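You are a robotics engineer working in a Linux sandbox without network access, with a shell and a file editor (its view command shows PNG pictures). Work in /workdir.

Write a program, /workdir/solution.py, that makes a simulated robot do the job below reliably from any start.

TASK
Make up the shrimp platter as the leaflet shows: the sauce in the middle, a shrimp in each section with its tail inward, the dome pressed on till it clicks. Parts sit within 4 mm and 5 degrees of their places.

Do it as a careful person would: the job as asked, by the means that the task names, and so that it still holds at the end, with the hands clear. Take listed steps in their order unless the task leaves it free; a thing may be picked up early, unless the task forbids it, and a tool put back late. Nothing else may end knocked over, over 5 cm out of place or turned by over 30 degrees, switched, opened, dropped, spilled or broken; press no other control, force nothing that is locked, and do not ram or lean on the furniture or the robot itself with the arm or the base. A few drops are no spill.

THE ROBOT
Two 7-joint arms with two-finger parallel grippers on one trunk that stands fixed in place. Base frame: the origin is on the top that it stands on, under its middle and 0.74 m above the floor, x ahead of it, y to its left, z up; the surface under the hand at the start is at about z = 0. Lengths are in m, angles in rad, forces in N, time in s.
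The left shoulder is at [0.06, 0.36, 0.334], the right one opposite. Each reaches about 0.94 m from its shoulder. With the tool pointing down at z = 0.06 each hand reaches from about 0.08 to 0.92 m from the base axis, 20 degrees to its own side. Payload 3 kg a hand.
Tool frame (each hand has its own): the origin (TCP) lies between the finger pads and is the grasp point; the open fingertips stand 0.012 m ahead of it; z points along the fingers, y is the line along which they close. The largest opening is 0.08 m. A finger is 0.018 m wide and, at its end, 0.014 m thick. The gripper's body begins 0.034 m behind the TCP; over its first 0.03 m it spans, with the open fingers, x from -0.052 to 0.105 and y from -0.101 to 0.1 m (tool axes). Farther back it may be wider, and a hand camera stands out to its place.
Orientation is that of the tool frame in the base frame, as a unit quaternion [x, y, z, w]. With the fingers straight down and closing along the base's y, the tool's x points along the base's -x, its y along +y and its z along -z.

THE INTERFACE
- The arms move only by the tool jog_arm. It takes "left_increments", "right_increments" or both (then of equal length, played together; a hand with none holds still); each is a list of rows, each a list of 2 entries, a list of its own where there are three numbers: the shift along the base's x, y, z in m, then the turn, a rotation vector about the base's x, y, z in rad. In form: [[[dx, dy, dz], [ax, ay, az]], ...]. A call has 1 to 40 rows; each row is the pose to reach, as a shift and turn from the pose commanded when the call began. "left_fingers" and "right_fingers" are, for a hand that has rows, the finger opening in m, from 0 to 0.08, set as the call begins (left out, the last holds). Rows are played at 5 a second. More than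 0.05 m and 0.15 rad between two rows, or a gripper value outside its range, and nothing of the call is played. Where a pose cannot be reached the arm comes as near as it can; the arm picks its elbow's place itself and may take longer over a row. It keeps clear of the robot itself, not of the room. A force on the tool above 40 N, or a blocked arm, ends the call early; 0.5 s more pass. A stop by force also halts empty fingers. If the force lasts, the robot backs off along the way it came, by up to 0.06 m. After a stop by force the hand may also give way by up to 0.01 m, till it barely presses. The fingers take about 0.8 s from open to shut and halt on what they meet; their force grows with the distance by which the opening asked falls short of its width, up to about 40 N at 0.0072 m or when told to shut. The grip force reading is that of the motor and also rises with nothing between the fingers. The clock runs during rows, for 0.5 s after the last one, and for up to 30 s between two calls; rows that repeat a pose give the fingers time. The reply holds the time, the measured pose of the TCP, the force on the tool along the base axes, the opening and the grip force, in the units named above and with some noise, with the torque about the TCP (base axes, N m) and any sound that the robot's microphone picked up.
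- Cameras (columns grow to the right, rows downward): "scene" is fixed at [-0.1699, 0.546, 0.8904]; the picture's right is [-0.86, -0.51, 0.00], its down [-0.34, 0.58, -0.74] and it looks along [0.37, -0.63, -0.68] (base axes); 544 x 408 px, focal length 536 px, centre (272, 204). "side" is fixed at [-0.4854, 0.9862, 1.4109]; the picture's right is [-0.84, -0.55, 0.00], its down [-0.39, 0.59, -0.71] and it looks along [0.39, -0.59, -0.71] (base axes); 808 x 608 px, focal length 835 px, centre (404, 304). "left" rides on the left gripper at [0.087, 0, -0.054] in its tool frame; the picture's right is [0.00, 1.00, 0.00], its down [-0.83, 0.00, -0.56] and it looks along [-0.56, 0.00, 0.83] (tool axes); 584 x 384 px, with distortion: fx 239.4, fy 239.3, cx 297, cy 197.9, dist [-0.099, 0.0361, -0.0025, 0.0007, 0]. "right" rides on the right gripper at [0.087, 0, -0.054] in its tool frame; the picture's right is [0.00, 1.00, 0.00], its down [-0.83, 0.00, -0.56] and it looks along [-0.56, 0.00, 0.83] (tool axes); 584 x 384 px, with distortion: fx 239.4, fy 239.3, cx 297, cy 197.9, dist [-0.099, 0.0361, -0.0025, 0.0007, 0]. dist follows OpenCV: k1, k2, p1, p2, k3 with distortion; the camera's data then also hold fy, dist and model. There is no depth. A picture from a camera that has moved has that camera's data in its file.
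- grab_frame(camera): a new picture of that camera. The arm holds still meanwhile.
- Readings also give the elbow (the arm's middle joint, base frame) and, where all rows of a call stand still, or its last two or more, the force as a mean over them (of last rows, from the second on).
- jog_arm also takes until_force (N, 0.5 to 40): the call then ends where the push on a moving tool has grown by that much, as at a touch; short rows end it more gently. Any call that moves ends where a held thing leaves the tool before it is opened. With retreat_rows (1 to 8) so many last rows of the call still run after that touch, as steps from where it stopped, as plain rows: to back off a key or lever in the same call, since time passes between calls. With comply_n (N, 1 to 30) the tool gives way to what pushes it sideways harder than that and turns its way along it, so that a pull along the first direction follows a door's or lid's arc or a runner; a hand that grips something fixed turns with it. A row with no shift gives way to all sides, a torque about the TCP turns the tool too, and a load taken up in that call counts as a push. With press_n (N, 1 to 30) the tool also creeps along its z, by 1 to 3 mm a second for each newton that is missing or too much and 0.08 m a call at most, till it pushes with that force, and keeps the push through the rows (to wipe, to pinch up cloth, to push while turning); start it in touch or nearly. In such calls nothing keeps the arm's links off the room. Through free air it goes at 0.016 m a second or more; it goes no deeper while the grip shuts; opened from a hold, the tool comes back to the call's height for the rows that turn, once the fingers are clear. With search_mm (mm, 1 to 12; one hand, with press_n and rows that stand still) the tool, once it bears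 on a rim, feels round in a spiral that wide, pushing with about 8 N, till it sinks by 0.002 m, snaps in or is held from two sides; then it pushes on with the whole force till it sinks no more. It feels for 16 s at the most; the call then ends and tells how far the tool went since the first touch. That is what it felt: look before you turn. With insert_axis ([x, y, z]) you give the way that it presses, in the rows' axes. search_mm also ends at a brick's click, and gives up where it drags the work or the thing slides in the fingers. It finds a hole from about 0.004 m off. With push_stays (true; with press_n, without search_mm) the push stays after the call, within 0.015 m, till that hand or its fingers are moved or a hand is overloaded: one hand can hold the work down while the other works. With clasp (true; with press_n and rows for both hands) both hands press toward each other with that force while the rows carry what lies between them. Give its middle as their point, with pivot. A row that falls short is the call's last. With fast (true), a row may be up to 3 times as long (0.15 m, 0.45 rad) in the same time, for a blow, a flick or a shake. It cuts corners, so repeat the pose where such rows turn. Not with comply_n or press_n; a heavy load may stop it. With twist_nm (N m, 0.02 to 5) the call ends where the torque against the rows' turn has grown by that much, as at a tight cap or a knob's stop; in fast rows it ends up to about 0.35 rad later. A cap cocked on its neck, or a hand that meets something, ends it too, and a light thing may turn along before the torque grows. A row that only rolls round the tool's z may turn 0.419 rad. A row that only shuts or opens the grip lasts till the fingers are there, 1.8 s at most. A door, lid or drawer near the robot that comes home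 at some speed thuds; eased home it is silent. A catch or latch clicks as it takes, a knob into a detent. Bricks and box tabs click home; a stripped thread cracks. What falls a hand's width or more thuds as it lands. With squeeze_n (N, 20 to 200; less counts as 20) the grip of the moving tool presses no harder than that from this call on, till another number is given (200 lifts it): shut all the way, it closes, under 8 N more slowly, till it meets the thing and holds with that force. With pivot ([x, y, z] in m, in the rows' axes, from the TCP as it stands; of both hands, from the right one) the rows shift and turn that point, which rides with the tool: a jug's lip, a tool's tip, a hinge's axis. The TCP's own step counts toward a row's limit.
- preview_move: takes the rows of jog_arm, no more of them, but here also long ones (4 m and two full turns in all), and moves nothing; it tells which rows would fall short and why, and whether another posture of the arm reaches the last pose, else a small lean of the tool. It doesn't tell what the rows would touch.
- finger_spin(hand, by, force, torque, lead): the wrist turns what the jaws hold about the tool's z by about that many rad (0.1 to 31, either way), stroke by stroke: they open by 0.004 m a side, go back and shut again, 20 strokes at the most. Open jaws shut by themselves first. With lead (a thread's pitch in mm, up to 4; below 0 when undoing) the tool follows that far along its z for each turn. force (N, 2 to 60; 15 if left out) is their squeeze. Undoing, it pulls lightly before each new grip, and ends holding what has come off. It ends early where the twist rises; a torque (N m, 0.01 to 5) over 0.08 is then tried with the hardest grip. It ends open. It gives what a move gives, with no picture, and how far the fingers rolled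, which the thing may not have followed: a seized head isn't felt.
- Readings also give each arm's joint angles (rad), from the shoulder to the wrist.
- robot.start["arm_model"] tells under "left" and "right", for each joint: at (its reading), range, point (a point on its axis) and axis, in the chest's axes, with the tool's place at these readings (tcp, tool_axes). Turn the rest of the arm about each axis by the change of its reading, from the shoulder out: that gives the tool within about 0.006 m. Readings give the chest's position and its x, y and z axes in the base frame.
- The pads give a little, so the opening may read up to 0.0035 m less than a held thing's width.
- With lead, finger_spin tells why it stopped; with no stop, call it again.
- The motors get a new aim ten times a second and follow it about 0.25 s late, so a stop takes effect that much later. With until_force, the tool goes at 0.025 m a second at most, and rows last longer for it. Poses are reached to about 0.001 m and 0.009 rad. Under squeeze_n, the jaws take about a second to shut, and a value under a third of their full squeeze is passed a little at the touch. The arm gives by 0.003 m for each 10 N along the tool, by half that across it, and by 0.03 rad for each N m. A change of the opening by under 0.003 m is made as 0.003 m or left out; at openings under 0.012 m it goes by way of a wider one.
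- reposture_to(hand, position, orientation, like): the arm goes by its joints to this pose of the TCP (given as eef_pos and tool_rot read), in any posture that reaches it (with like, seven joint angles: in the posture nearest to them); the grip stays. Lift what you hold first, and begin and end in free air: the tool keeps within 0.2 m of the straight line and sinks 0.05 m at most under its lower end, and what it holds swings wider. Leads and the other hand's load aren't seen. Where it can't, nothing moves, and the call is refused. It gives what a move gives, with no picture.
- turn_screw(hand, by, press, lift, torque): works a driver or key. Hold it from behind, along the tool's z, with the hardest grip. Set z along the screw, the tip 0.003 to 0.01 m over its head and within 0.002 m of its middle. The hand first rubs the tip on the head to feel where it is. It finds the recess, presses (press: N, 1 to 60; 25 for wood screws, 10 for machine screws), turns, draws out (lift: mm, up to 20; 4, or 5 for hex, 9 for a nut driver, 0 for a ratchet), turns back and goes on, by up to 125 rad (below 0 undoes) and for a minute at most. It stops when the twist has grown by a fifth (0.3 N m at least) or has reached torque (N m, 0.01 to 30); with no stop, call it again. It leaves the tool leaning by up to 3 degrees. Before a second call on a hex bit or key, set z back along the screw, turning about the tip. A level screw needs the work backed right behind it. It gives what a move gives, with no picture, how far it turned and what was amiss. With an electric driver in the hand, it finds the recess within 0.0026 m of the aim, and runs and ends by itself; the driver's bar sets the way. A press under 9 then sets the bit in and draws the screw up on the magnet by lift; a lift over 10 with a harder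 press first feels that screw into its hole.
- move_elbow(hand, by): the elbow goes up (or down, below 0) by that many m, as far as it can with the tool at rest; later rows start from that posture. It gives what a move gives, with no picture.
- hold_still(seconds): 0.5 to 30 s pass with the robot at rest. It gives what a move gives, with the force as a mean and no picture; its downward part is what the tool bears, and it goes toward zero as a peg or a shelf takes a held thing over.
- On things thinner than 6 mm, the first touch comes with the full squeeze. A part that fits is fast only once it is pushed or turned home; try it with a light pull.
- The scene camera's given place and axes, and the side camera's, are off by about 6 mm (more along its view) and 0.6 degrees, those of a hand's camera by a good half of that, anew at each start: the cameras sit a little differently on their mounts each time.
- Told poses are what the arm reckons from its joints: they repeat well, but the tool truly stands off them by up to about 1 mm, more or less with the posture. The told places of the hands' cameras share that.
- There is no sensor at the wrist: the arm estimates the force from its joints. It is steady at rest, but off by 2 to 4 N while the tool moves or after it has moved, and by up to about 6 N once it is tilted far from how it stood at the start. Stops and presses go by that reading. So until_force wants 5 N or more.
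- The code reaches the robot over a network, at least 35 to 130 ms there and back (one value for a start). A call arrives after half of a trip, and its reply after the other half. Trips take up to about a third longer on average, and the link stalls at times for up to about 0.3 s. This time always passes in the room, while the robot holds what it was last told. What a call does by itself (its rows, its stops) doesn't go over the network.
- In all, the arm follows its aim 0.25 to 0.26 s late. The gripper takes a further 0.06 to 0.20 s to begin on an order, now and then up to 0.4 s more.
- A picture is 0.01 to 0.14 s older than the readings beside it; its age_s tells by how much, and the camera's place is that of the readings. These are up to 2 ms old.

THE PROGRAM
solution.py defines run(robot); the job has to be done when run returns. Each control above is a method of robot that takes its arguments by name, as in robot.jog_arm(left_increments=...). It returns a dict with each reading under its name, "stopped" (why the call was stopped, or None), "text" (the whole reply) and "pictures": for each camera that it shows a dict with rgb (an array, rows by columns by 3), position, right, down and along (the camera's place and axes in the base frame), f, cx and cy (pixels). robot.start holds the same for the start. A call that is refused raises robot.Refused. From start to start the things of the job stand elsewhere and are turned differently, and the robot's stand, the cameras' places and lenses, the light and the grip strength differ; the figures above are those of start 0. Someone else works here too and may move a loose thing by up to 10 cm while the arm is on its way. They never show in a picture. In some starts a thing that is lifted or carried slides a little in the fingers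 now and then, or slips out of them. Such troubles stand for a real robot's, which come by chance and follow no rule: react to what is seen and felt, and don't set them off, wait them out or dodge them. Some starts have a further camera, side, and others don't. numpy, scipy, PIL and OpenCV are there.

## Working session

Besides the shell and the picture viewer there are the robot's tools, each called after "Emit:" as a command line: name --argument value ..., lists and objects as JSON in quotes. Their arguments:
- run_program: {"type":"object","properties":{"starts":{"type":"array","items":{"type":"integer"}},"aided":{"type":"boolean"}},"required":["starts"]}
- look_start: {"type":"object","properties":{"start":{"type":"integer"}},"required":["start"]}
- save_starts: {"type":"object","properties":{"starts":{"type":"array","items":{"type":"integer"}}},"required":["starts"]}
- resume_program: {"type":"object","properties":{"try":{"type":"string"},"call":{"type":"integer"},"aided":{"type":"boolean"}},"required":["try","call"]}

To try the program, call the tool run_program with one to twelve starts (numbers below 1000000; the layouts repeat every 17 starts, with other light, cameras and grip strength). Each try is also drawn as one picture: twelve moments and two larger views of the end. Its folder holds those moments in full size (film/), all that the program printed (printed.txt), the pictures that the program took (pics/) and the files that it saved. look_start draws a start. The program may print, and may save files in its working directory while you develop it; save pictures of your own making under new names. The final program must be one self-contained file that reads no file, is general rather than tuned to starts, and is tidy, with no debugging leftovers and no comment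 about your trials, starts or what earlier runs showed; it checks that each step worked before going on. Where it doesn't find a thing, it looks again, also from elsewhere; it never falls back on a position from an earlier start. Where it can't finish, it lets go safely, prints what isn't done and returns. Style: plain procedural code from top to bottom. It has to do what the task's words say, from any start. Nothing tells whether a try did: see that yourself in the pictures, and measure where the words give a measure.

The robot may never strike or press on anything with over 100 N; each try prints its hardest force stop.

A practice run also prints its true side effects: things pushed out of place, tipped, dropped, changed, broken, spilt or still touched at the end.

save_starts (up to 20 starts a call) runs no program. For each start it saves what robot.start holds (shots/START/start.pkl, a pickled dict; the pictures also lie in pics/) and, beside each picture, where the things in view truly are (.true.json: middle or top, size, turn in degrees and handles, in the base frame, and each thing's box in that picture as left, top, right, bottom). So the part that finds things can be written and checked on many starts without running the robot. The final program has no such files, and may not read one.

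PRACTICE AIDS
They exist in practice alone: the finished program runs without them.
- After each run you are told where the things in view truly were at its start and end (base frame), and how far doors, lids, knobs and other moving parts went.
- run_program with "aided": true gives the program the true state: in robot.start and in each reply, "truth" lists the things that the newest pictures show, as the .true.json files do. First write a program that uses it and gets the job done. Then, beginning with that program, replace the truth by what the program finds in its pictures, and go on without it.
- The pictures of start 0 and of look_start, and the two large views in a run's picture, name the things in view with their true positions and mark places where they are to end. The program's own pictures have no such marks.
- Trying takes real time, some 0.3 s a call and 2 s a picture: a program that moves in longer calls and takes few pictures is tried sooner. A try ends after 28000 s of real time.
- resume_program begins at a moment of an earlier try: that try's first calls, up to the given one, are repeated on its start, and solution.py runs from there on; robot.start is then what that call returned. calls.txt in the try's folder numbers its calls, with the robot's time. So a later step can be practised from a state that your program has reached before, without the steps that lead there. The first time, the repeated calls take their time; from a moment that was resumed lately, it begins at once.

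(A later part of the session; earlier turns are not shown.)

```bash
cd /workdir/dev; wc -l p*.py dbg.py; cat mk.sh; cat p7_job.py
```

```text
   19 p0_head.py
  166 p1_arm.py
  149 p2_move.py
  193 p3_see.py
  193 p4_find.py
  181 p5_things.py
  230 p6_grip.py
  278 p7_job.py
   25 plan.py
   50 plat.py
   26 plat2.py
  116 dbg.py
 1626 total
#!/bin/bash
cd /workdir/dev; ./build.sh p0_head.py p1_arm.py p2_move.py p3_see.py p4_find.py p5_things.py p6_grip.py p7_job.py "$@"
# ---------------------------------------------------------------- the job

def easiest_place(job, hand, grip, poses):
    """Of some poses for a held thing, the one that the hand sets it down in most easily: cost, pose, posture."""
    best = (np.inf, None, None)
    for pose in poses:
        p, R = tool_for(pose, grip)
        if not rise_for(job, job.held and job.held.thing, p + hand_points(grip)[1][8:] @ R.T, -0.002):
            cost, q = approach_posture(job, hand, p, R, 0.06 * UP)
            if cost < best[0]:
                best = cost, pose, q
    return best


def check_placed(job, hand, thing):
    picture = take_picture(job, hand)
    locate_platter(job, [picture])
    locate(job, [picture], thing)


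def put_cup(job):
    """The sauce cup goes into the well in the middle."""
    cup = job.cup
    for _ in range(4):
        if cup_is_in(job):
            return
        wells = [level_pose(job.platter, 0.007, yaw) for yaw in np.arange(8) * np.pi / 4]
        held = take(job, cup, lambda hand, grip, q: easiest_place(job, hand, grip, wells[::2])[0])
        lift(job)
        cost, well, q = easiest_place(job, held.hand, held.grip, wells)
        carry_over(job, well, q)
        look_at_load(job)
        lower(job, *tool_to_place(job, level_pose(job.platter, 0.0065, cup.pose[3])))
        release(job, held.grip.opening)
        check_placed(job, held.hand, cup)
    raise Trouble('the sauce cup does not sit in the middle')


def lay_in_section(job, place, q):
    held = job.held
    carry_over(job, place, q)
    look_at_load(job)
    lower(job, *tool_to_place(job, min(sections(job), key=lambda section: norm((section - place)[:2]))))
    release(job, 0.026)
    check_placed(job, held.hand, held.thing)


def free_spots(job):
    """Level spots with nothing near them, those between the board's middle and the table's first."""
    around = grid((0, 0), (0.05, 0.05), 0.01).reshape(-1, 2)
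    spots = grid((0.32, 0), (0.1, 0.4), 0.02).reshape(-1, 2)
    heights = ground(job, spots[:, None] + around, job.held.thing)
    free = (np.ptp(heights, axis=1) == 0) & (heights[:, 0] < 0.01) & ~cluttered(job, spots)
    return sorted(np.c_[spots, heights[:, 0]][free], key=lambda spot: norm(spot[:2] - job.board.middle / 2 - [0.16, 0]))[::3]


def lay_aside(job):
    """Lays the held shrimp flat on a free spot, where it is easy to get at."""
    held, shrimp = job.held, job.held.thing
    for spot in free_spots(job):
        yaws = job.random.uniform(0, np.pi / 4) + np.arange(8) * np.pi / 4
        poses = [level_pose(spot, spot[2], yaw) for yaw in yaws]
        handy = [pose for pose in poses if any(easiest_place(job, held.hand, grip, [pose])[0] < 2
                                               for grip in shrimp.kind.grips if grip.use == 'turn')]
        cost, pose, q = easiest_place(job, held.hand, held.grip, handy or poses)
        if cost < 3:
            break
    else:
        raise Trouble('there is no free spot to lay a shrimp on')
    carry_over(job, pose, q)
    follow_hold(job, take_picture(job, held.hand))
    p, R = tool_pose(job, held.hand)
    points = np.r_[placed(shrimp.pose, shrimp.kind.shapes[0].rings.reshape(-1, 3)), p + hand_points(held.grip)[0] @ R.T]
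    lower(job, p + (pose[2] + 0.001 - points[:, 2].min()) * UP, R)
    release(job, held.grip.opening)
    shrimp.pose = pose


def turn_over(job):
    """Turns the held shrimp on past its edge, low over a free spot, and lets it tip onto its right side."""
    held, hand = job.held, job.held.hand
    underside = np.array([[0, 0, -1], [0.8, 0, -0.6], [-0.8, 0, -0.6], [0, 0.8, -0.6], [0, -0.8, -0.6]])
    options = []
    for spot in free_spots(job)[:12]:
        for yaw in np.arange(12) * np.pi / 6:
            p, R = spot + 0.058 * UP, pointing_down(yaw, -1.53)
            cost, q = approach_posture(job, hand, p, R, 0.07 * UP)
            if cost < np.inf:
                P = ball_places(link_frames(hand, q)) - 0.07 * UP
                low = (P[:, None] + underside * BALLS[:, 3, None, None])[P[:, 2] < 0.2].reshape(-1, 3)
                if not (rise_for(job, held.thing, low, 0.003) or cluttered(job, low[:, :2]).any() or low[:, 1].min() < -0.6):
                    options.append((cost + 0.4 * norm(q - joints(job, hand)), p, R, q))
    if not options:
        raise Trouble('there is no room to turn a shrimp over')
    _, p, R, q = min(options, key=lambda option: option[0])
    carry(job, p + 0.07 * UP, R, q)
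    slide(job, hand, p, R, step=0.005, until_force=10)
    set_fingers(job, hand, 0.04)
    job.held = None
    slide(job, hand, p + 0.09 * UP, R)
    shrimp = held.thing
    shrimp.kind, shrimp.pose = A_SHRIMP, level_pose(p, p[2] - 0.058, np.arctan2(R[1, 2], R[0, 2]) - np.pi / 2)


def put_shrimp(job, shrimp):
    """Takes a shrimp and brings it one step on: into a section if the grip allows that."""
    places, known = free_sections(job, shrimp), {}

    def best_section(hand, grip):
        key = hand, grip.pitch, grip.axes.tobytes()
        if grip.use == 'place' and key not in known:
            known[key] = easiest_place(job, hand, grip, places)
        return known[key] if grip.use == 'place' else (np.inf, None, None)
    held = take(job, shrimp, lambda hand, grip, q: min(best_section(hand, grip)[0], 4) * (grip.use != 'turn'))
    lift(job)
    follow_hold(job, take_picture(job, held.hand))
    cost, place, q = best_section(held.hand, held.grip)
    up_in_hand = axes_of(shrimp.pose)[:, 2] @ tool_pose(job, held.hand)[1]
    if held.grip.use == 'turn':
        turn_over(job)
    elif cost < np.inf and up_in_hand @ tool_for(place, held.grip)[1][2] > np.cos(0.14):
        lay_in_section(job, place, q)
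    else:
        lay_aside(job)


def turn_of(job, shrimp):
    """Shrimps astray on the platter go first, then the others from the board's middle out, the stubborn ones last."""
    tries = sum(norm(p[:2] - shrimp.pose[:2]) < 0.03 for _, p, _ in job.tried)
    return tries // 3, off_centre(job, shrimp) > 0.16, norm(shrimp.pose[:2] - job.board.middle)


def put_shrimps(job):
    """A shrimp goes into each section; then all of them and the cup are measured from several sides."""
    checked = True
    for _ in range(24):
        loose = [shrimp for shrimp in job.shrimps if not shrimp_is_in(job, shrimp)]
        if loose:
            put_shrimp(job, min(loose, key=lambda shrimp: turn_of(job, shrimp)))
            checked = False
        elif not checked:
            check_platter(job, look_at_platter(job, 'left') + look_at_platter(job, 'right'))
            put_cup(job)
            checked = True
        elif len(job.shrimps) == 8:
            return
        else:
            raise Trouble(f'only {len(job.shrimps)} shrimps are seen')
    raise Trouble('the shrimps do not come to lie in their places')


def dome_way(job, hand, q, place):
    """The cost of carrying the dome from a posture to over a place, and the tool's pose there."""
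    R = link_frames(hand, q)[-1][1]
    p = level_pose(place, A_DOME.carried + 0.071)[:3] - 0.0085 * R[:, 2]
    best = (np.inf, p, R)
    for turn in (0, -0.6, 0.6, -1.2, 1.2):
        cost = level_way(job, hand, q, p, about('z', turn) @ R, A_DOME.radius)[0]
        if cost < best[0]:
            best = cost, p, about('z', turn) @ R
        if cost < 1:
            break
    return best


def take_dome(job, place):
    take(job, job.dome, lambda hand, grip, q: dome_way(job, hand, q, place)[0])


def carry_dome(job, place):
    """Lifts the held dome, levels it and carries it over a place."""
    hand, dome = job.held.hand, job.dome
    if dome.pose[2] < A_DOME.carried - 0.015:
        lift(job)
    slide(job, hand, *tool_to_place(job, level_pose(dome.pose, A_DOME.carried, dome.pose[3])))
    follow_hold(job)
    carry(job, *dome_way(job, hand, joints(job, hand), place)[1:], None)


def put_dome_back(job):
    carry_dome(job, job.dome_place)
    lower(job, *tool_to_place(job, level_pose(job.dome_place, 0, job.dome.pose[3])))
    release(job, job.held.grip.opening)


def dome_sits(job, height):
    return off_centre(job, job.dome) < 0.004 and lean_of(job.dome.pose) < 0.04 and job.dome.pose[2] < height


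def set_dome_on(job):
    """The dome goes on the filled platter and stays in the hand."""
    job.dome_place = job.dome.pose
    take_dome(job, job.platter)
    carry_dome(job, job.platter)
    look_at_load(job)
    lower(job, *tool_to_place(job, level_pose(job.platter, 0.014, job.dome.pose[3])))


def press_dome(job):
    """Presses the held dome down till it clicks, lets go and looks at how it sits."""
    held = job.held
    p, R = tool_pose(job, held.hand)
    for force in (26, 30):
        if not job.clicked:
            command(job, 'jog_arm', **still_rows(held.hand, 15), press_n=force, insert_axis=[0, 0, -1])
            job.clicked = 'snap' in job.now.get('heard', '')
    slide(job, held.hand, p, R)
    release(job, held.grip.opening)
    locate(job, [take_picture(job, held.hand)], job.dome)
    if not (job.clicked and dome_sits(job, 0.018)):
        raise Trouble('the dome has not clicked home')


def let_go(job):
    """Puts back what a hand still holds, and lifts both hands."""
    held = job.held
    if held is not None:
        p, R = held.taken
        try:
            command(job, 'hold_still', seconds=0.5)
            follow_hold(job)
            if held.thing is job.dome:
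                put_dome_back(job)
            else:
                carry(job, p - 0.07 * R[:, 2], R, approach_posture(job, held.hand, p, R, -0.07 * R[:, 2])[1])
        except (Trouble, job.robot.Refused):
            p, R = tool_pose(job, held.hand)
            p[2] = 0.02
        if job.held is not None:
            feel_down(job, held.hand, p, R)
        set_fingers(job, held.hand, held.grip.opening)
        job.held = None
    for hand in SIDE:
        height = tool_pose(job, hand)[0][2]
        if height < 0.14:
            draw_back(job, hand, 0.15 - height)


def still_to_do(job):
    """What is missing under the dome."""
    empty = 8 - sum(shrimp_is_in(job, shrimp) for shrimp in job.shrimps)
    return (['the sauce cup is not in the middle'] * (job.cup is None or not cup_is_in(job))
            + [f'{empty} of the sections lack a shrimp that lies right'] * (empty > 0))


def make_up_platter(job):
    """Does what is left of the job, as the table looks now."""
    pictures = look_over_table(job)
    if job.dome_place is not None and off_centre(job, job.dome) < 0.26:
        take_dome(job, job.dome_place)
        if not dome_sits(job, 0.022):
            put_dome_back(job)
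            raise Trouble('the dome lay askew')
    else:
        find_the_rest(job, pictures)
        put_cup(job)
        put_shrimps(job)
        set_dome_on(job)
    press_dome(job)


def run(robot):
    job = SimpleNamespace(robot=robot, now=robot.start, random=np.random.default_rng(0), looks=0, tried=[],
                          wood={}, mount={hand: np.zeros(6) for hand in SIDE}, held=None, clicked=False,
                          board=None, cup=None, shrimps=[], dome=None, dome_place=None,
                          leaflet=SimpleNamespace(foot=np.array([0.48, 0, 0]), yaw=0.0, half_width=1.0))
    for hand, side in SIDE.items():
        p, R = tool_pose(job, hand)
        slide(job, hand, np.array([0.42, side * max(0.25, side * p[1]), 0.4]), R, step=0.04)
    for _ in range(ROUNDS):
        try:
            make_up_platter(job)
            print('The shrimp platter is made up and its dome has clicked home.')
            return
        except (Trouble, robot.Refused) as trouble:
            print(f'{trouble}; looking again')
            let_go(job)
    print('Not done:', '; '.join(still_to_do(job) + ['the dome is not pressed home']))
```

```bash
cd /workdir/dev; cat p6_grip.py; cat dbg.py
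```

```text
# ---------------------------------------------------------------- taking and setting down

def cluttered(job, xy):
    return pixels(job.clutter.astype(np.float32), ((xy - TABLE[0, 0]) / TABLE_CELL)[None, :, ::-1])[0] > 0.5


def hand_points(grip):
    """Points on the underside of the hand, in its axes: first those of the fingertips, then the others."""
    tips = [[x, s * y, 0.012] for s in (-1, 1) for x in np.linspace(-0.009, 0.009, 5)
            for y in np.linspace(grip.width / 2, grip.opening / 2 + 0.014, 7)]
    flanks = [[x, s * (grip.opening / 2 + out), z] for s in (-1, 1) for x in (-0.01, 0.01)
              for out, z in ((0.018, 0), (0.026, -0.012))]
    body = [[x, y, -0.034] for x in (-0.02, 0.02) for y in np.linspace(-0.1, 0.1, 11)]
    body += [[x, y, -0.037] for x in (-0.05, 0.06, 0.08, 0.1) for y in (-0.02, 0, 0.02)]
    return np.array(tips), np.array(flanks + body)


def tool_for(pose, grip):
    """The tool's pose for a grip on a thing at this pose; it follows the thing's lean, sideways only so far."""
    axes = axes_of(pose) @ grip.axes
    roll = np.arctan(axes[2, 1] / axes[2, 2])
    axes = axes @ about('x', np.clip(roll, -grip.follow, grip.follow) - roll) @ about('y', -grip.pitch)
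    return placed(pose, grip.point) - 0.0085 * axes[:, 2], axes


def rise_for(job, thing, points, clearance):
    """By how much points must be raised to clear all but one thing."""
    return max(0, (ground(job, points[:, :2], thing) + clearance - points[:, 2]).max())


def grip_place(job, thing, grip):
    """The tool's pose for a grip, raised off what lies under it, and what the grip costs there."""
    p, R = tool_for(thing.pose, grip)
    tips, body = (p + points @ R.T for points in hand_points(grip))
    rise = rise_for(job, thing, tips, grip.clearance)
    if rise > 0.008 or rise_for(job, thing, body, 0.003) > rise:
        return p, R, np.inf
    low = np.r_[tips, body][np.r_[tips, body][:, 2] < 0.038]
    askew = abs((R.T @ axes_of(thing.pose) @ grip.axes)[1, 2])
    cost = grip.cost + 600 * rise + 20 * (rise > 0.004) + 400 * askew * grip.width
    return p + rise * UP, R, cost + 4 * cluttered(job, np.r_[low[:, :2], [p[:2]]]).any()


def doubt(tried, hand, p, R):
    """A cost for a grip that is like those which were tried before."""
    return sum(1 + 2 * (hand == hand0 and np.trace(R0.T @ R) > 2.99)
               for hand0, p0, R0 in tried if norm(p - p0) < 0.012 and abs(R[:, 1] @ R0[:, 1]) > 0.98)


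def choose_grip(job, thing, onward, tried):
    """The easiest hand, grip and posture to take a thing with; onward tells what it costs to go on from there."""
    options = sorted(((*grip_place(job, thing, grip), grip) for grip in thing.kind.grips), key=lambda option: option[2])
    least, best = np.inf, None
    for p, R, cost, grip in options:
        if cost >= least:
            break
        for hand in SIDE:
            effort, q = approach_posture(job, hand, p, R, -0.07 * R[:, 2])
            total = cost + effort + doubt(tried, hand, p, R)
            if total < least:
                total += 0.1 * abs(q - joints(job, hand)).max() + onward(hand, grip, q)
                if total < least:
                    least, best = total, (hand, grip, q)
    if best is None:
        job.tried = tried + [(None, *options[0][:2])]
        raise Trouble(f'no hand can get at the {thing.kind.name}')
    return best


def shift_of(thing, earlier):
    columns = thing.kind.columns[:, :3]
    return norm(placed(thing.pose, columns) - placed(earlier, columns), axis=1).max()


def come_over(job, thing, onward):
    """Brings a hand over a thing, till two looks in a row agree on how it lies."""
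    tried, pictures, changed = job.tried, [], True
    for _ in range(8):
        if changed:
            hand, grip, q = choose_grip(job, thing, onward, tried)
        p, R, cost = grip_place(job, thing, grip)
        job.tried = tried + [(hand, p, R)]
        go_to(job, hand, p - (0.07 if changed else 0.045) * R[:, 2], R, q if changed else joints(job, hand), grip.opening)
        kind, earlier, close = thing.kind, thing.pose, not changed
        pictures.append(take_picture(job, hand))
        locate(job, pictures[-1:], thing)
        if thing.kind is not kind or norm((thing.pose - earlier)[:2]) > 0.006:
            pictures = pictures[-1:]
        elif len(pictures) > 1 and lean_of(thing.pose) + lean_of(earlier) > 0:
            locate(job, pictures[-4:], thing)
        changed = (thing.kind is not kind or shift_of(thing, earlier) > 0.009 or norm((thing.pose - earlier)[4:]) > 0.1
                   or grip_place(job, thing, grip)[2] > cost + 2)
        if close and not changed and len(pictures) > 1:
            return hand, grip
    raise Trouble(f'the {thing.kind.name} does not lie still')


def pinch(job, hand, grip, squeeze):
    """Shuts the fingers by a little more than the thing lets them; returns the opening asked, or None if it's not there."""
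    for narrower in (0, 0.0031, 0.0062)[:1 if grip.use == 'place' else 3]:
        asked = grip.width - squeeze - narrower
        if set_fingers(job, hand, asked) - asked > 0.45 * squeeze:
            return asked
    return None


def take(job, thing, onward):
    """Grips a thing where it lies."""
    for _ in range(4):
        hand, grip = come_over(job, thing, onward)
        p, R, _ = grip_place(job, thing, grip)
        if not in_reach(job, hand, p, R):
            continue
        slide(job, hand, p - 0.018 * R[:, 2], R, step=0.005, until_force=8)
        if not job.now['stopped'] and feel_down(job, hand, p, R) < 0.003:
            asked = pinch(job, hand, grip, thing.kind.squeeze)
            if asked:
                job.held = SimpleNamespace(thing=thing, hand=hand, grip=grip, asked=asked, taken=(p, R),
                                           gap=job.now[hand + '_finger_gap'], inside=(tool_pose(job, hand), thing.pose))
                return job.held
            set_fingers(job, hand, grip.opening)
        draw_back(job, hand, 0.05)
    raise Trouble(f'the {thing.kind.name} could not be gripped')


def follow_hold(job, picture=None):
    """Checks the hold and sets the held thing's pose from the tool's, and from a picture: it may have slid."""
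    held, kind = job.held, job.held.thing.kind
    if job.now[held.hand + '_finger_gap'] - held.asked < 0.3 * (held.gap - held.asked):
        job.held = None
        raise Trouble(f'the {kind.name} has slipped out of the fingers')
    (p0, R0), pose = held.inside
    p, R = tool_pose(job, held.hand)
    axes = R @ R0.T @ axes_of(pose)
    lean = np.cross(UP, axes[:, 2]) / np.sinc(np.arccos(min(axes[2, 2], 1)) / np.pi)
    level = Rotation.from_rotvec(-lean).as_matrix() @ axes
    pose = np.r_[p + R @ R0.T @ (pose[:3] - p0), np.arctan2(level[1, 0], level[0, 0]), lean[:2]]
    if picture is not None:
        seen, share = fit([picture], kind.shapes[:1], pose, kind.free, (16, 10, 6, 3, 2))
        pose = seen if share > 0.6 and kind.name != 'shrimp' else pose
    held.thing.pose, held.inside = pose, ((p, R), pose)


def lift(job):
    (p, R), thing = job.held.taken, job.held.thing
    back = 0.2 * UP - 0.8 * R[:, 2]
    slide(job, job.held.hand, p + back / back[2] * max(0.02, thing.kind.carried - thing.pose[2]), R, step=0.008)
    follow_hold(job)


def level_way(job, hand, q, goal, axes, radius):
    """The cost and the postures of a low, even way to a pose of the tool, for a load of this radius."""
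    p, R = link_frames(hand, q)[-1]
    turn = axes @ R.T
    yaw = np.arctan2(turn[1, 0] - turn[0, 1], turn[0, 0] + turn[1, 1])
    rest = Rotation.from_matrix(R.T @ about('z', -yaw) @ axes).as_rotvec()
    best = (np.inf, None)
    for bend in (0, 0.15, -0.15, 0.3, -0.3):
        for turn in (yaw, yaw - 2 * np.pi * np.sign(yaw)):
            parts = np.linspace(0, 1, int(max(norm(goal - p) / 0.06, abs(turn) / 0.4, norm(rest) / 0.2)) + 2)[1:, None]
            points = p + parts * (goal - p) + bend * np.sin(np.pi * parts) * np.cross(UP, goal - p)
            way = [q]
            for (part,), point in zip(parts, points):
                between = about('z', turn * part) @ R @ Rotation.from_rotvec(rest * part).as_matrix()
                way.append(easiest_posture(job, hand, point, between, way[-1])[1])
                if way[-1] is None:
                    break
            else:
                feet = np.hypot(points[:, 0] - 0.06, abs(points[:, 1]) - 0.36) - 0.1
                gap = np.minimum(feet, room_gap(job, points * [1, 1, 0] + 0.04 * UP)).min() - radius
                cost = strain(job, hand, np.array(way[1:])).mean() + 0.1 * abs(turn) + 200 * max(0.015 - gap, 0)
                if cost < best[0]:
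                    best = cost, way[1:]
        if best[0] < 1:
            break
    return best


def carry(job, p, R, q):
    """Carries the held thing low and gently; if there is no such way, the arm swings to the posture q."""
    held = job.held
    way = level_way(job, held.hand, joints(job, held.hand), p, R, held.thing.kind.radius)[1]
    if way:
        make_room(job, held.hand, way)
        for q in way:
            turn_joints(job, held.hand, q)
            follow_hold(job)
    elif q is None:
        raise Trouble(f'there is no way to carry the {held.thing.kind.name}')
    go_to(job, held.hand, p, R, joints(job, held.hand) if way else q)
    follow_hold(job)


def carry_over(job, place, q):
    held = job.held
    carry(job, *tool_for(level_pose(place, held.thing.kind.carried, place[3]), held.grip), q)


def look_at_load(job):
    """Over the platter: sees how the held thing and the platter lie to each other."""
    picture = take_picture(job, job.held.hand)
    follow_hold(job, picture)
    locate_platter(job, [picture])


def tool_to_place(job, place):
    """The tool's pose that brings the held thing to a place, or as low over it as the fingertips allow."""
    held = job.held
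    p, R = tool_pose(job, held.hand)
    turn = axes_of(place) @ axes_of(held.thing.pose).T
    p, R = place[:3] + turn @ (p - held.thing.pose[:3]), turn @ R
    return p + rise_for(job, held.thing, p + hand_points(held.grip)[0] @ R.T, 0.001) * UP, R


def lower(job, p, R):
    """Lowers the held thing till it is at the pose or touches close over it."""
    hand = job.held.hand
    slide(job, hand, p + 0.015 * UP, R, step=0.006, until_force=8)
    for _ in range(2):
        follow_hold(job)
        if feel_down(job, hand, p, R) < 0.008:
            return follow_hold(job)
    raise Trouble(f'something is in the way of the {job.held.thing.kind.name}')


def release(job, opening):
    hand = job.held.hand
    set_fingers(job, hand, opening)
    job.held = None
    draw_back(job, hand, 0.06)


# ======== development logging only
import pickle, time, traceback, builtins
ROUNDS = 7
LOG = open('log.txt', 'w'); NPIC = [0]; JOB = [None]; NCALL = [0]
np.set_printoptions(precision=1, suppress=True, linewidth=200)
def log(*a):
    builtins.print('[%d]' % NCALL[0], *a, file=LOG, flush=True)
def print(*a):
    builtins.print(*a); log('PRINT', *a)
def true_of(job, thing):
    T = [o for o in job.truth if {'shrimp': 'cooked', 'sauce cup': 'cocktail', 'dome': 'dome'}[thing.kind.name] in o['name']]
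    if not T: return ''
    o = min(T, key=lambda o: norm(o['centre'] - middle(thing)))
    return 'err %s yaw %.1f tilt %d' % ((middle(thing) - o['centre']) * 1000, wrap(np.degrees(thing.pose[3]) - o['yaw'], 360) if thing.kind is A_SHRIMP else 0, o['tilt'])
def show(pose): return '(%.4f %.4f %.4f y%.1f l%.1f)' % (*pose[:3], np.degrees(wrap(pose[3])), np.degrees(lean_of(pose)))
_command = command
def command(job, control, **a):
    JOB[0] = job; NCALL[0] += 1
    try: r = _command(job, control, **a)
    except job.robot.Refused as e:
        NCALL[0] -= 1; log('  REFUSED', control, str(e)[:110], np.array(a.get('like', []))); raise
    snd = r.get('heard', ''); st = r['stopped'] or ''
    if (st and 'as much as was asked' not in st) or snd or (st and a.get('until_force') != 5): log('  STOP', control, st[:80], repr(snd), {k: v for k, v in a.items() if 'increments' not in k and k not in ('position', 'orientation', 'like')})
    if 'press_n' in a: log(' press z', [round(r[h + '_eef_pos'][2] * 1000, 1) for h in SIDE], [r[h + '_force'] for h in SIDE])
    return r
_read = read_picture
def read_picture(job, hand, shot):
    p = _read(job, hand, shot); p.n = NPIC[0]; NPIC[0] += 1; return p
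def take_picture(job, hand):
    command(job, 'hold_still', seconds=0.5); NCALL[0] += 1
    r = job.robot.grab_frame(camera=hand); job.truth = r.get('truth', [])
    r['now'] = {k: v for k, v in job.now.items() if k not in ('pictures', 'truth', 'arm_model')}
    shot = r['pictures'][hand]; raw = shot['rgb']; shot['rgb'] = cv2.imencode('.png', raw)[1]
    r['state'] = {k: getattr(job, k, None) for k in ('mount', 'wood', 'platter', 'leaflet', 'board')}; r['held'] = job.held and (job.held.inside, job.held.thing.kind.name, job.held.thing.kind is AN_UPTURNED_SHRIMP)
    pickle.dump(r, open('p%03d.pkl' % NPIC[0], 'wb')); shot['rgb'] = raw
    return read_picture(job, hand, shot)
_fit = fit; LAST = [0]
def fit(pictures, shapes, pose, free, reaches=(8, 5, 3, 2)):
    r = _fit(pictures, shapes, pose, free, reaches); LAST[0] = r[1]; return r
_ft = fit_thing; BEST = [0]
def fit_thing(*a):
    r = _ft(*a); BEST[0] = max(BEST[0], r[0]); return r
_locate = locate
def locate(job, pictures, thing):
    b = thing.pose; BEST[0] = 0
    try: _locate(job, pictures, thing)
    finally:
        rel = ''
        if off_centre(job, thing) < 0.13:
            s = min(sections(job), key=lambda s: norm(s[:2] - thing.pose[:2])) if thing.kind is A_SHRIMP else job.platter
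            rel = 'REL %s %.1f' % ((middle(thing) - s[:3])[:2] @ about('z', s[3])[:2, :2] * 1000, np.degrees(wrap(thing.pose[3] - s[3])) * (thing.kind is A_SHRIMP))
        log(' locate', thing.kind.name + 'UP' * (thing.kind is AN_UPTURNED_SHRIMP), 'pic', [p.n for p in pictures], show(thing.pose), 'moved %.1f share %.2f' % (norm(b[:3] - thing.pose[:3]) * 1000, BEST[0]), true_of(job, thing) if len(pictures) == 1 else '', rel)
_lp = locate_platter
def locate_platter(job, pictures):
    b = job.platter
    try: _lp(job, pictures)
    finally: log(' platter pic', [p.n for p in pictures], show(job.platter), (job.platter - b)[:2] * 1000, 'share %.2f' % LAST[0])
_fh = follow_hold
def follow_hold(job, picture=None):
    _fh(job); b = job.held.thing.pose; t = job.held.thing
    if picture is not None:
        m = middle(t); pre = true_of(job, t); _fh(job, picture); R = tool_pose(job, job.held.hand)[1]
        log(' in hand pic', picture.n, t.kind.name, 'shift', (middle(t) - m) @ R * 1000, 'turn %.1f lean %.1f share %.2f' % (np.degrees(wrap(t.pose[3] - b[3])), np.degrees(lean_of(t.pose)), LAST[0]), 'gap %.1f' % (job.now[job.held.hand + '_finger_gap'] * 1000), '| before', pre, '| after', true_of(job, t) if (t.pose != b).any() else '')
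_cg = choose_grip
def choose_grip(job, thing, onward, tried):
    t = time.process_time(); hand, g, q = _cg(job, thing, onward, tried); p, R, c = grip_place(job, thing, g)
    log('choose', thing.kind.name, show(thing.pose), hand, g.use, g.point * 1000, 'op %.0f dir %.0f pitch %.0f follow %.2f cost %.1f rise %.1f t %.1f' % (g.opening * 1000, np.degrees(np.arctan2(g.axes[1, 1], g.axes[0, 1])), np.degrees(g.pitch), g.follow, c, 1000 * (p - tool_for(thing.pose, g)[0])[2], time.process_time() - t), q)
    return hand, g, q
_fd = feel_down
def feel_down(job, hand, p, R):
    s = _fd(job, hand, p, R); log(' feel %.1f' % (s * 1000), (tool_pose(job, hand)[0] - p) @ R * 1000, 'z %.1f' % (tool_pose(job, hand)[0][2] * 1000), 'F', np.array(job.now[hand + '_force'])); return s
_sl = slide
def slide(job, hand, p, R, *a, **k):
    s = _sl(job, hand, p, R, *a, **k)
    if s > 0.005 and not job.now['stopped']: log('  SHORT %.1f' % (s * 1000), [l[:200] for l in job.now['text'].split('\n') if ': [' not in l and len(l) > 40])
    return s
_sf = set_fingers
def set_fingers(job, hand, o):
    g = _sf(job, hand, o); log(' fingers %.1f -> %.1f  %.0f N' % (o * 1000, g * 1000, job.now[hand + '_gripper_force'])); return g
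_lw = level_way
def level_way(job, *a):
    r = _lw(job, *a)
    if job.held and (r[0] > 1): log('  way cost %.1f' % r[0], len(r[1] or []))
    return r
_ir = in_reach
def in_reach(job, hand, p, R):
    NCALL[0] += 1; ok = _ir(job, hand, p, R)
    if not ok: log(' NOT IN REACH', job.robot.preview_move(**rows_to(job, hand, p, R, 0.01))['text'][:300]); NCALL[0] += 1
    return ok
_sv = find_the_rest
def find_the_rest(job, pictures):
    log('survey'); _sv(job, pictures)
    log(' found', len(job.shrimps), 'upturned', sum(s.kind is not A_SHRIMP for s in job.shrimps), 'platter', show(job.platter), 'board', job.board.middle * 1000, job.board.half * 2000, 'mount', job.mount['left'] * 1000, job.mount['right'] * 1000)
def verdict(job):
    T = job.truth; P = [o for o in T if 'blue shrimp' in o['name']]
    if not P: return
    c = np.array(P[0]['centre']); out = []
    for o in T:
        d = np.array(o['centre']) - c
        if 'cooked' in o['name']:
            a = np.radians(P[0]['yaw']) + np.round((np.arctan2(d[1], d[0]) - np.radians(P[0]['yaw'])) / (np.pi / 4)) * np.pi / 4
            e = (d @ about('z', a) - [0.0867, 0.002, 0.003]) * 1000
            out.append('%.1f/%d/%d' % (norm(e), wrap(o['yaw'] - np.degrees(a), 360), o['tilt']))
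        elif 'cocktail' in o['name'] or 'dome' in o['name']: out.append('%s %.1f z%d' % (o['name'][-4:], norm(d[:2]) * 1000, o['centre'][2] * 1000))
    print('VERDICT', ' '.join(out))
_run = run
def run(robot):
    t = time.process_time()
    try: _run(robot)
    except Exception: print(traceback.format_exc()[-900:])
    job = JOB[0]
    if getattr(job, 'truth', None): verdict(job)
    pickle.dump({k: getattr(job, k, None) for k in ('platter',)}, open('end.pkl', 'wb'))
    print('calls', NCALL[0], 'pics', NPIC[0], 'time %.0f cpu %.0f' % (job.now['time'], time.process_time() - t))
```

```bash
cd /workdir/dev; cat p0_head.py p1_arm.py p2_move.py
```

```text
"""Makes up the shrimp platter: the sauce cup, then eight shrimps, then the dome.

Everything is found with the hand cameras. Lengths are in m, angles in rad, in the base frame.
"""
from types import SimpleNamespace

import cv2
import numpy as np
from numpy.linalg import norm
from scipy import ndimage
from scipy.optimize import least_squares
from scipy.spatial.distance import cdist
from scipy.spatial.transform import Rotation


class Trouble(Exception):
    """A step didn't work; the caller looks again and tries anew."""


# ---------------------------------------------------------------- the arms

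SIDE = {'left': 1, 'right': -1}
OTHER = {'left': 'right', 'right': 'left'}
UP = np.array([0.0, 0.0, 1.0])
LIMITS = np.array([[-2.862, 2.862], [-1.728, 1.728], [-2.862, 2.862], [0.55, 3.037],
                   [-2.862, 2.862], [-0.576, 3.124], [-3.648, 2.077]])
LINKS = np.array([[0, 0, 0], [0, 0, 0], [0.0825, 0, 0.316], [-0.0825, 0, 0.384],
                  [0, 0, 0], [-0.088, 0, 0.107], [0, 0, 0.1]])
PARKED = np.array([[turn, -0.45, 0, 1.6, 0, 2.3, 0] for turn in (-0.8, -1.4, -0.2, -2.0, -2.6, 0.3)])
CAMERA_ON_TOOL = np.array([0.087, 0, -0.054])


def chain(first, last, count):
    return np.linspace(first, last, count).tolist()


# Balls (x, y, z, radius) that stand for the seven links, each in the frame that link_frames gives.
LINK_BALLS = [
    chain([0, -0.075, 0, 0.056], [0, 0.075, 0, 0.056], 3),
    chain([0, 0, 0.1, 0.058], [0, 0, 0.25, 0.056], 3),
    chain([0, -0.06, 0, 0.053], [0, 0.06, 0, 0.053], 3),
    chain([0, 0, -0.3, 0.056], [0, 0, -0.21, 0.055], 2),
    chain([0, 0.055, -0.15, 0.04], [0, 0.08, 0, 0.047], 4) + [[0, 0, 0, 0.05]],
    chain([0, 0, -0.15, 0.046], [0, 0, -0.035, 0.046], 4),
    chain([0, -0.072, -0.066, 0.034], [0, 0.072, -0.066, 0.034], 5)
    + [[0.082, 0, -0.06, 0.026], [0.045, 0, -0.08, 0.025], [-0.032, 0, -0.056, 0.019]]
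    + [ball for s in (-1, 1) for ball in ([0, 0.06 * s, -0.12, 0.025], [0, 0.036 * s, 0, 0.011])]]
BALLS = np.concatenate(LINK_BALLS)
LINK_OF_BALL = np.repeat(np.arange(7), [len(balls) for balls in LINK_BALLS])
IS_FINGER = (LINK_OF_BALL == 6) & (BALLS[:, 2] == 0)
# The same for what doesn't move: the mast with its bracket, and the columns under the shoulders.
STAND_BALLS = np.array(
    [[0, 0, 0.02, 0.05]] + chain([0.035, 0, 0.095, 0.026], [-0.07, 0, 0.095, 0.026], 4)
    + chain([-0.005, 0, 0.14, 0.028], [-0.17, 0, 0.9, 0.028], 16)
    + [ball for y in (-0.36, 0.36) for ball in chain([0.06, y, 0.16, 0.062], [0.06, y, 0.28, 0.06], 4)])


def about(axis, angle):
    """Rotation matrices about a base axis, one for each angle."""
    angle = np.asarray(angle, float)
    i, j = {'x': (1, 2), 'y': (2, 0), 'z': (0, 1)}[axis]
    matrix = np.zeros(angle.shape + (3, 3)) + np.eye(3)
    matrix[..., i, i] = matrix[..., j, j] = np.cos(angle)
    matrix[..., j, i], matrix[..., i, j] = np.sin(angle), -np.sin(angle)
    return matrix


def wrap(angle, period=2 * np.pi):
    return (angle + period / 2) % period - period / 2


def pointing_down(yaw, pitch=0.0, roll=0.0):
    """The tool's axes with the fingers down; a pitch above 0 swings them away from the camera."""
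    return about('z', yaw) @ about('y', np.pi - pitch) @ about('x', roll)


def shoulder(hand):
    return np.array([0.06, 0.36 * SIDE[hand], 0.334])


def link_frames(hand, q):
    """Place and axes after each joint, for one posture or many; the last is the tool's."""
    p, R, frames = shoulder(hand), np.eye(3), []
    for k, axis in enumerate('zyzyzyz'):
        R = R @ about(axis, q[..., k] * (-SIDE[hand] if axis == 'z' else 1))
        p = p + R @ LINKS[k]
        frames.append((p, R))
    return frames


def postures(hand, p, R):
    """The joint angles that put the tool at this pose, sampled along the last joint."""
    last = np.arange(*LIMITS[6], 0.02)
    q7, branch = np.tile(last, 4), np.repeat(np.arange(4), len(last))
    flange = R @ about('z', SIDE[hand] * q7)
    reach = p - flange @ (LINKS[5] + LINKS[6]) - shoulder(hand)
    upper, fore = norm(LINKS[2:4], axis=1)
    with np.errstate(invalid='ignore', divide='ignore'):
        q4 = np.arccos(((reach ** 2).sum(1) - upper ** 2 - fore ** 2) / (2 * upper * fore)) + 0.467
        at_elbow = about('y', -q4) @ LINKS[2] + LINKS[3]
        at_wrist = np.einsum('nij,ni->nj', flange, reach)
        q5 = np.arcsin(-at_wrist[:, 1] / at_elbow[:, 0])
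        q5 = np.where(branch % 2, np.sign(q5) * np.pi - q5, q5)
        q6 = np.arctan2(at_elbow[:, 0] * np.cos(q5), at_elbow[:, 2]) - np.arctan2(at_wrist[:, 0], at_wrist[:, 2])
        q6 = wrap(q6 - 2) + 2
        arm = flange @ about('y', -q6) @ about('z', -q5) @ about('y', -q4)
        s = np.where(branch // 2, -1, 1)
        q = np.c_[np.arctan2(s * arm[:, 1, 2], s * arm[:, 0, 2]), s * np.arccos(arm[:, 2, 2]),
                  np.arctan2(s * arm[:, 2, 1], -s * arm[:, 2, 0]), q4, q5, q6, q7]
    q[:, 0:5:2] *= -SIDE[hand]
    return q[((q > LIMITS[:, 0]) & (q < LIMITS[:, 1])).all(1)]


def ball_places(frames):
    return np.concatenate([p[..., None, :] + BALLS[LINK_OF_BALL == k, :3] @ np.swapaxes(R, -1, -2)
                           for k, (p, R) in enumerate(frames)], -2)


def gap_to(P, balls):
    """How far the outer links of an arm stay from some balls; P holds the arm's own (postures, balls, 3)."""
    outer = LINK_OF_BALL >= 2
    gaps = (cdist(P[:, outer].reshape(-1, 3), balls[:, :3]) - balls[:, 3]).min(1)
    return (gaps.reshape(len(P), -1) - BALLS[outer, 3]).min(1)


def arm_balls(hand, q=None):
    """An arm with the room that the other leaves round it; with no posture it is a column: it can be turned aside."""
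    if q is None:
        return np.array(chain([*shoulder(hand), 0.1], [*shoulder(hand)[:2], 0.7, 0.11], 5))
    return np.c_[ball_places(link_frames(hand, q)), BALLS[:, 3] + 0.03]


def robot_gap(hand, P, other_q=None):
    """How far an arm stays from the stand, the other arm, the arms' feet and itself."""
    radius, outer = BALLS[:, 3], LINK_OF_BALL >= 2
    gap = gap_to(P, np.r_[STAND_BALLS, arm_balls(OTHER[hand], other_q)])
    beside = np.hypot(P[:, outer, 0] - 0.06, abs(P[:, outer, 1]) - 0.36) - 0.1
    feet = np.where(P[:, outer, 2] > 0.145, np.hypot(np.maximum(beside, 0), P[:, outer, 2] - 0.145), beside)
    gap = np.minimum(gap, (feet - radius[outer]).min(1))
    for a, b in ((LINK_OF_BALL >= 4, LINK_OF_BALL <= 1), (LINK_OF_BALL == 6, LINK_OF_BALL == 3)):
        gap = np.minimum(gap, (norm(P[:, a, None] - P[:, None, b], axis=3) - radius[a, None] - radius[b]).min((1, 2)))
    return gap


def room_gap(job, P):
    """How far points stay from the leaning leaflet and from the wall behind it."""
    local = (P - job.leaflet.foot) @ about('z', job.leaflet.yaw)
    face = -0.866 * local[..., 0] + 0.5 * local[..., 2]
    beside = np.maximum(abs(local[..., 1]) - job.leaflet.half_width, local[..., 2] - 0.27)
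    return np.minimum(np.maximum(face, beside), job.leaflet.foot[0] + 0.16 - P[..., 0])


def strain(job, hand, Q):
    """The cost of postures: it grows near a joint's end and near anything the arm could meet."""
    P = ball_places(link_frames(hand, Q))
    robot = robot_gap(hand, P)
    room = (np.minimum(room_gap(job, P), P[..., 2] + IS_FINGER) - BALLS[:, 3]).min(1)
    slack = np.minimum(Q - LIMITS[:, 0], LIMITS[:, 1] - Q).min(1)
    cost = 1.0 * abs(Q[:, 4]) + 0.15 * abs(Q[:, 2]) + 0.1 * abs(Q[:, 0]) + 1.0 * (Q[:, 1] > 1.3)
    for gap, comfortable in ((robot, 0.04), (room, 0.03), (slack, 0.2)):
        cost += 4 * np.clip(1 - gap / comfortable, 0, None) ** 2
    return np.where((robot > -0.002) & (room > 0.004) & (slack > 0.03), cost, np.inf)


def easiest_posture(job, hand, p, R, near=None):
    """The cost and the joint angles of the easiest posture for a pose; the cost is inf if there is none."""
    Q = postures(hand, p, R)
    if near is not None:
        Q = Q[abs(Q - near).max(1) < 0.8]
    if not len(Q):
        return np.inf, None
    Q = Q[::max(1, len(Q) // 40)]
    cost = strain(job, hand, Q) + (0 if near is None else 2 * norm(Q - near, axis=1))
    return cost.min(), Q[cost.argmin()] if cost.min() < np.inf else None


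def approach_posture(job, hand, p, R, back):
    """The same for a pose that is come to in a straight line; the posture is that of the line's start."""
    cost, q = easiest_posture(job, hand, p, R)
    if cost < np.inf:
        more, q = easiest_posture(job, hand, p + back, R, q)
        cost += 0.3 * more
    return cost, q


# ---------------------------------------------------------------- moving

def command(job, control, **arguments):
    job.now = getattr(job.robot, control)(**arguments)
    return job.now


def joints(job, hand):
    return np.array(job.now[hand + '_joint angles'])


def tool_pose(job, hand):
    return np.array(job.now[hand + '_eef_pos']), Rotation.from_quat(job.now[hand + '_tool_rot']).as_matrix()


def rows_to(job, hand, p, R, step):
    here, axes = tool_pose(job, hand)
    shift, turn = p - here, Rotation.from_matrix(R @ axes.T).as_rotvec()
    count = int(np.clip(np.ceil(max(norm(shift) / step, norm(turn) / 0.1)), 1, 40))
    return {hand + '_increments': [[(shift * k / count).tolist(), (turn * k / count).tolist()]
                                   for k in range(1, count + 1)]}


def still_rows(hand, count):
    return {hand + '_increments': [[[0, 0, 0], [0, 0, 0]]] * count}


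def slide(job, hand, p, R, step=0.02, opening=None, **options):
    """Moves the tool in a straight line and returns by how much it fell short."""
    if opening is not None:
        options[hand + '_fingers'] = float(opening)
    command(job, 'jog_arm', **rows_to(job, hand, p, R, step), **options)
    return norm(tool_pose(job, hand)[0] - p)


def feel_down(job, hand, p, R):
    """Goes the last of the way slowly and eases off at a touch; returns by how much it fell short."""
    short = slide(job, hand, p, R, step=0.0015, until_force=5)
    if job.now['stopped']:
        command(job, 'jog_arm', **{hand + '_increments': [[[0, 0, 0.0005], [0, 0, 0]]]})
    return short


def in_reach(job, hand, p, R):
    return 'fall short' not in job.robot.preview_move(**rows_to(job, hand, p, R, 0.01))['text']


def set_fingers(job, hand, opening):
    """Opens or shuts the fingers with the arm at rest, and returns the gap that they come to."""
    for _ in range(2):
        if not command(job, 'jog_arm', **still_rows(hand, 2), **{hand + '_fingers': float(opening)})['stopped']:
            break
    return job.now[hand + '_finger_gap']


def way_gaps(job, hand, Q):
    """For postures along a way: the gaps to the robot, and to the room with what stands on the table."""
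    P = ball_places(link_frames(hand, Q))
    gap = np.minimum(room_gap(job, P), P[..., 2] - 0.045)
    if job.dome is not None:
        gap = np.minimum(gap, np.maximum(norm(P[..., :2] - job.dome.pose[:2], axis=2) - 0.13, P[..., 2] - 0.1))
    return robot_gap(hand, P, joints(job, OTHER[hand])), (gap - BALLS[:, 3] - 0.01 * IS_FINGER).min(1)


def way_is_free(job, hand, a, b):
    """Whether the joints can turn evenly from a to b; near the ends the arm may be as tight as it is there."""
    Q = np.linspace(a, b, int(abs(b - a).max() / 0.04) + 3)
    gone, to_go = norm(Q - a, axis=1), norm(Q - b, axis=1)
    for gap in way_gaps(job, hand, Q):
        least = np.minimum(np.minimum(gap[0] + 0.02 * gone, gap[-1] + 0.02 * to_go) - 0.004, 0.02)
        if (gap < least).any():
            return False
    return True


def find_way(job, hand, goal):
    """The postures to pass through, ending with the goal."""
    start = joints(job, hand)
    if way_is_free(job, hand, start, goal):
        return [goal]
    for spread in (0.1, 0.2, 0.3, 0.45, 0.6, 0.9):
        vias = start + (goal - start) * job.random.random((150, 1)) + spread * job.random.standard_normal((150, 7))
        vias = np.clip(vias, LIMITS[:, 0] + 0.1, LIMITS[:, 1] - 0.1)
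        vias = vias[np.minimum(*way_gaps(job, hand, vias)) > 0.03]
        for via in vias[np.argsort(norm(vias - start, axis=1) + norm(vias - goal, axis=1))]:
            if way_is_free(job, hand, start, via) and way_is_free(job, hand, via, goal):
                return [via, goal]
    raise Trouble('no free way for the arm')


def turn_joints(job, hand, q):
    """Turns the joints evenly to q, in legs short enough to keep to that way; tight bits go in straight lines."""
    start = joints(job, hand)
    p, R = link_frames(hand, q)[-1]
    if abs(q - start)[:6].max() < 1.3:
        try:
            command(job, 'reposture_to', hand=hand, position=p.tolist(),
                    orientation=Rotation.from_matrix(R).as_quat().tolist(), like=q.tolist())
        except job.robot.Refused:
            pass
        else:
            if job.now['stopped']:
                raise Trouble(job.now['stopped'])
            return
    here, axes = tool_pose(job, hand)
    if norm(p - here) < 0.08 and Rotation.from_matrix(R @ axes.T).magnitude() < 0.4 and abs(q - start).max() < 1:
        if slide(job, hand, p, R) > 0.02:
            raise Trouble('the arm is blocked')
    else:
        turn_joints(job, hand, (start + q) / 2)
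        turn_joints(job, hand, q)


def swing(job, hand, goal):
    for q in find_way(job, hand, goal):
        turn_joints(job, hand, q)


def make_room(job, hand, way):
    """Parks the other arm where it leaves the most room for these postures."""
    other = OTHER[hand]
    P = ball_places(link_frames(hand, np.array([joints(job, hand), *way])))
    gaps = np.array([gap_to(P, arm_balls(other, parked)) for parked in PARKED])
    room = np.minimum(gaps[:, 0], 0.02) + np.minimum(gaps[:, 1:].min(1), 0.07)
    there = abs(PARKED - joints(job, other)).max(1) < 0.2
    best = np.argmax(room + 0.004 * there - 0.0001 * np.arange(len(PARKED)))
    if not there[best]:
        swing(job, other, PARKED[best])


def travel(job, hand, q):
    make_room(job, hand, [q])
    swing(job, hand, q)


def go_to(job, hand, p, R, q, opening=None):
    """Brings the tool to a pose in free air; q is a posture at or near that pose."""
    if abs(q - joints(job, hand)).max() > 0.3:
        travel(job, hand, q)
    if slide(job, hand, p, R, opening=opening) > 0.008 or job.now['stopped']:
        raise Trouble(job.now['stopped'] or 'the arm falls short')


def draw_back(job, hand, by):
    """Moves the tool back along its fingers."""
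    p, R = tool_pose(job, hand)
    slide(job, hand, p - by * R[:, 2], R, step=0.012)
```

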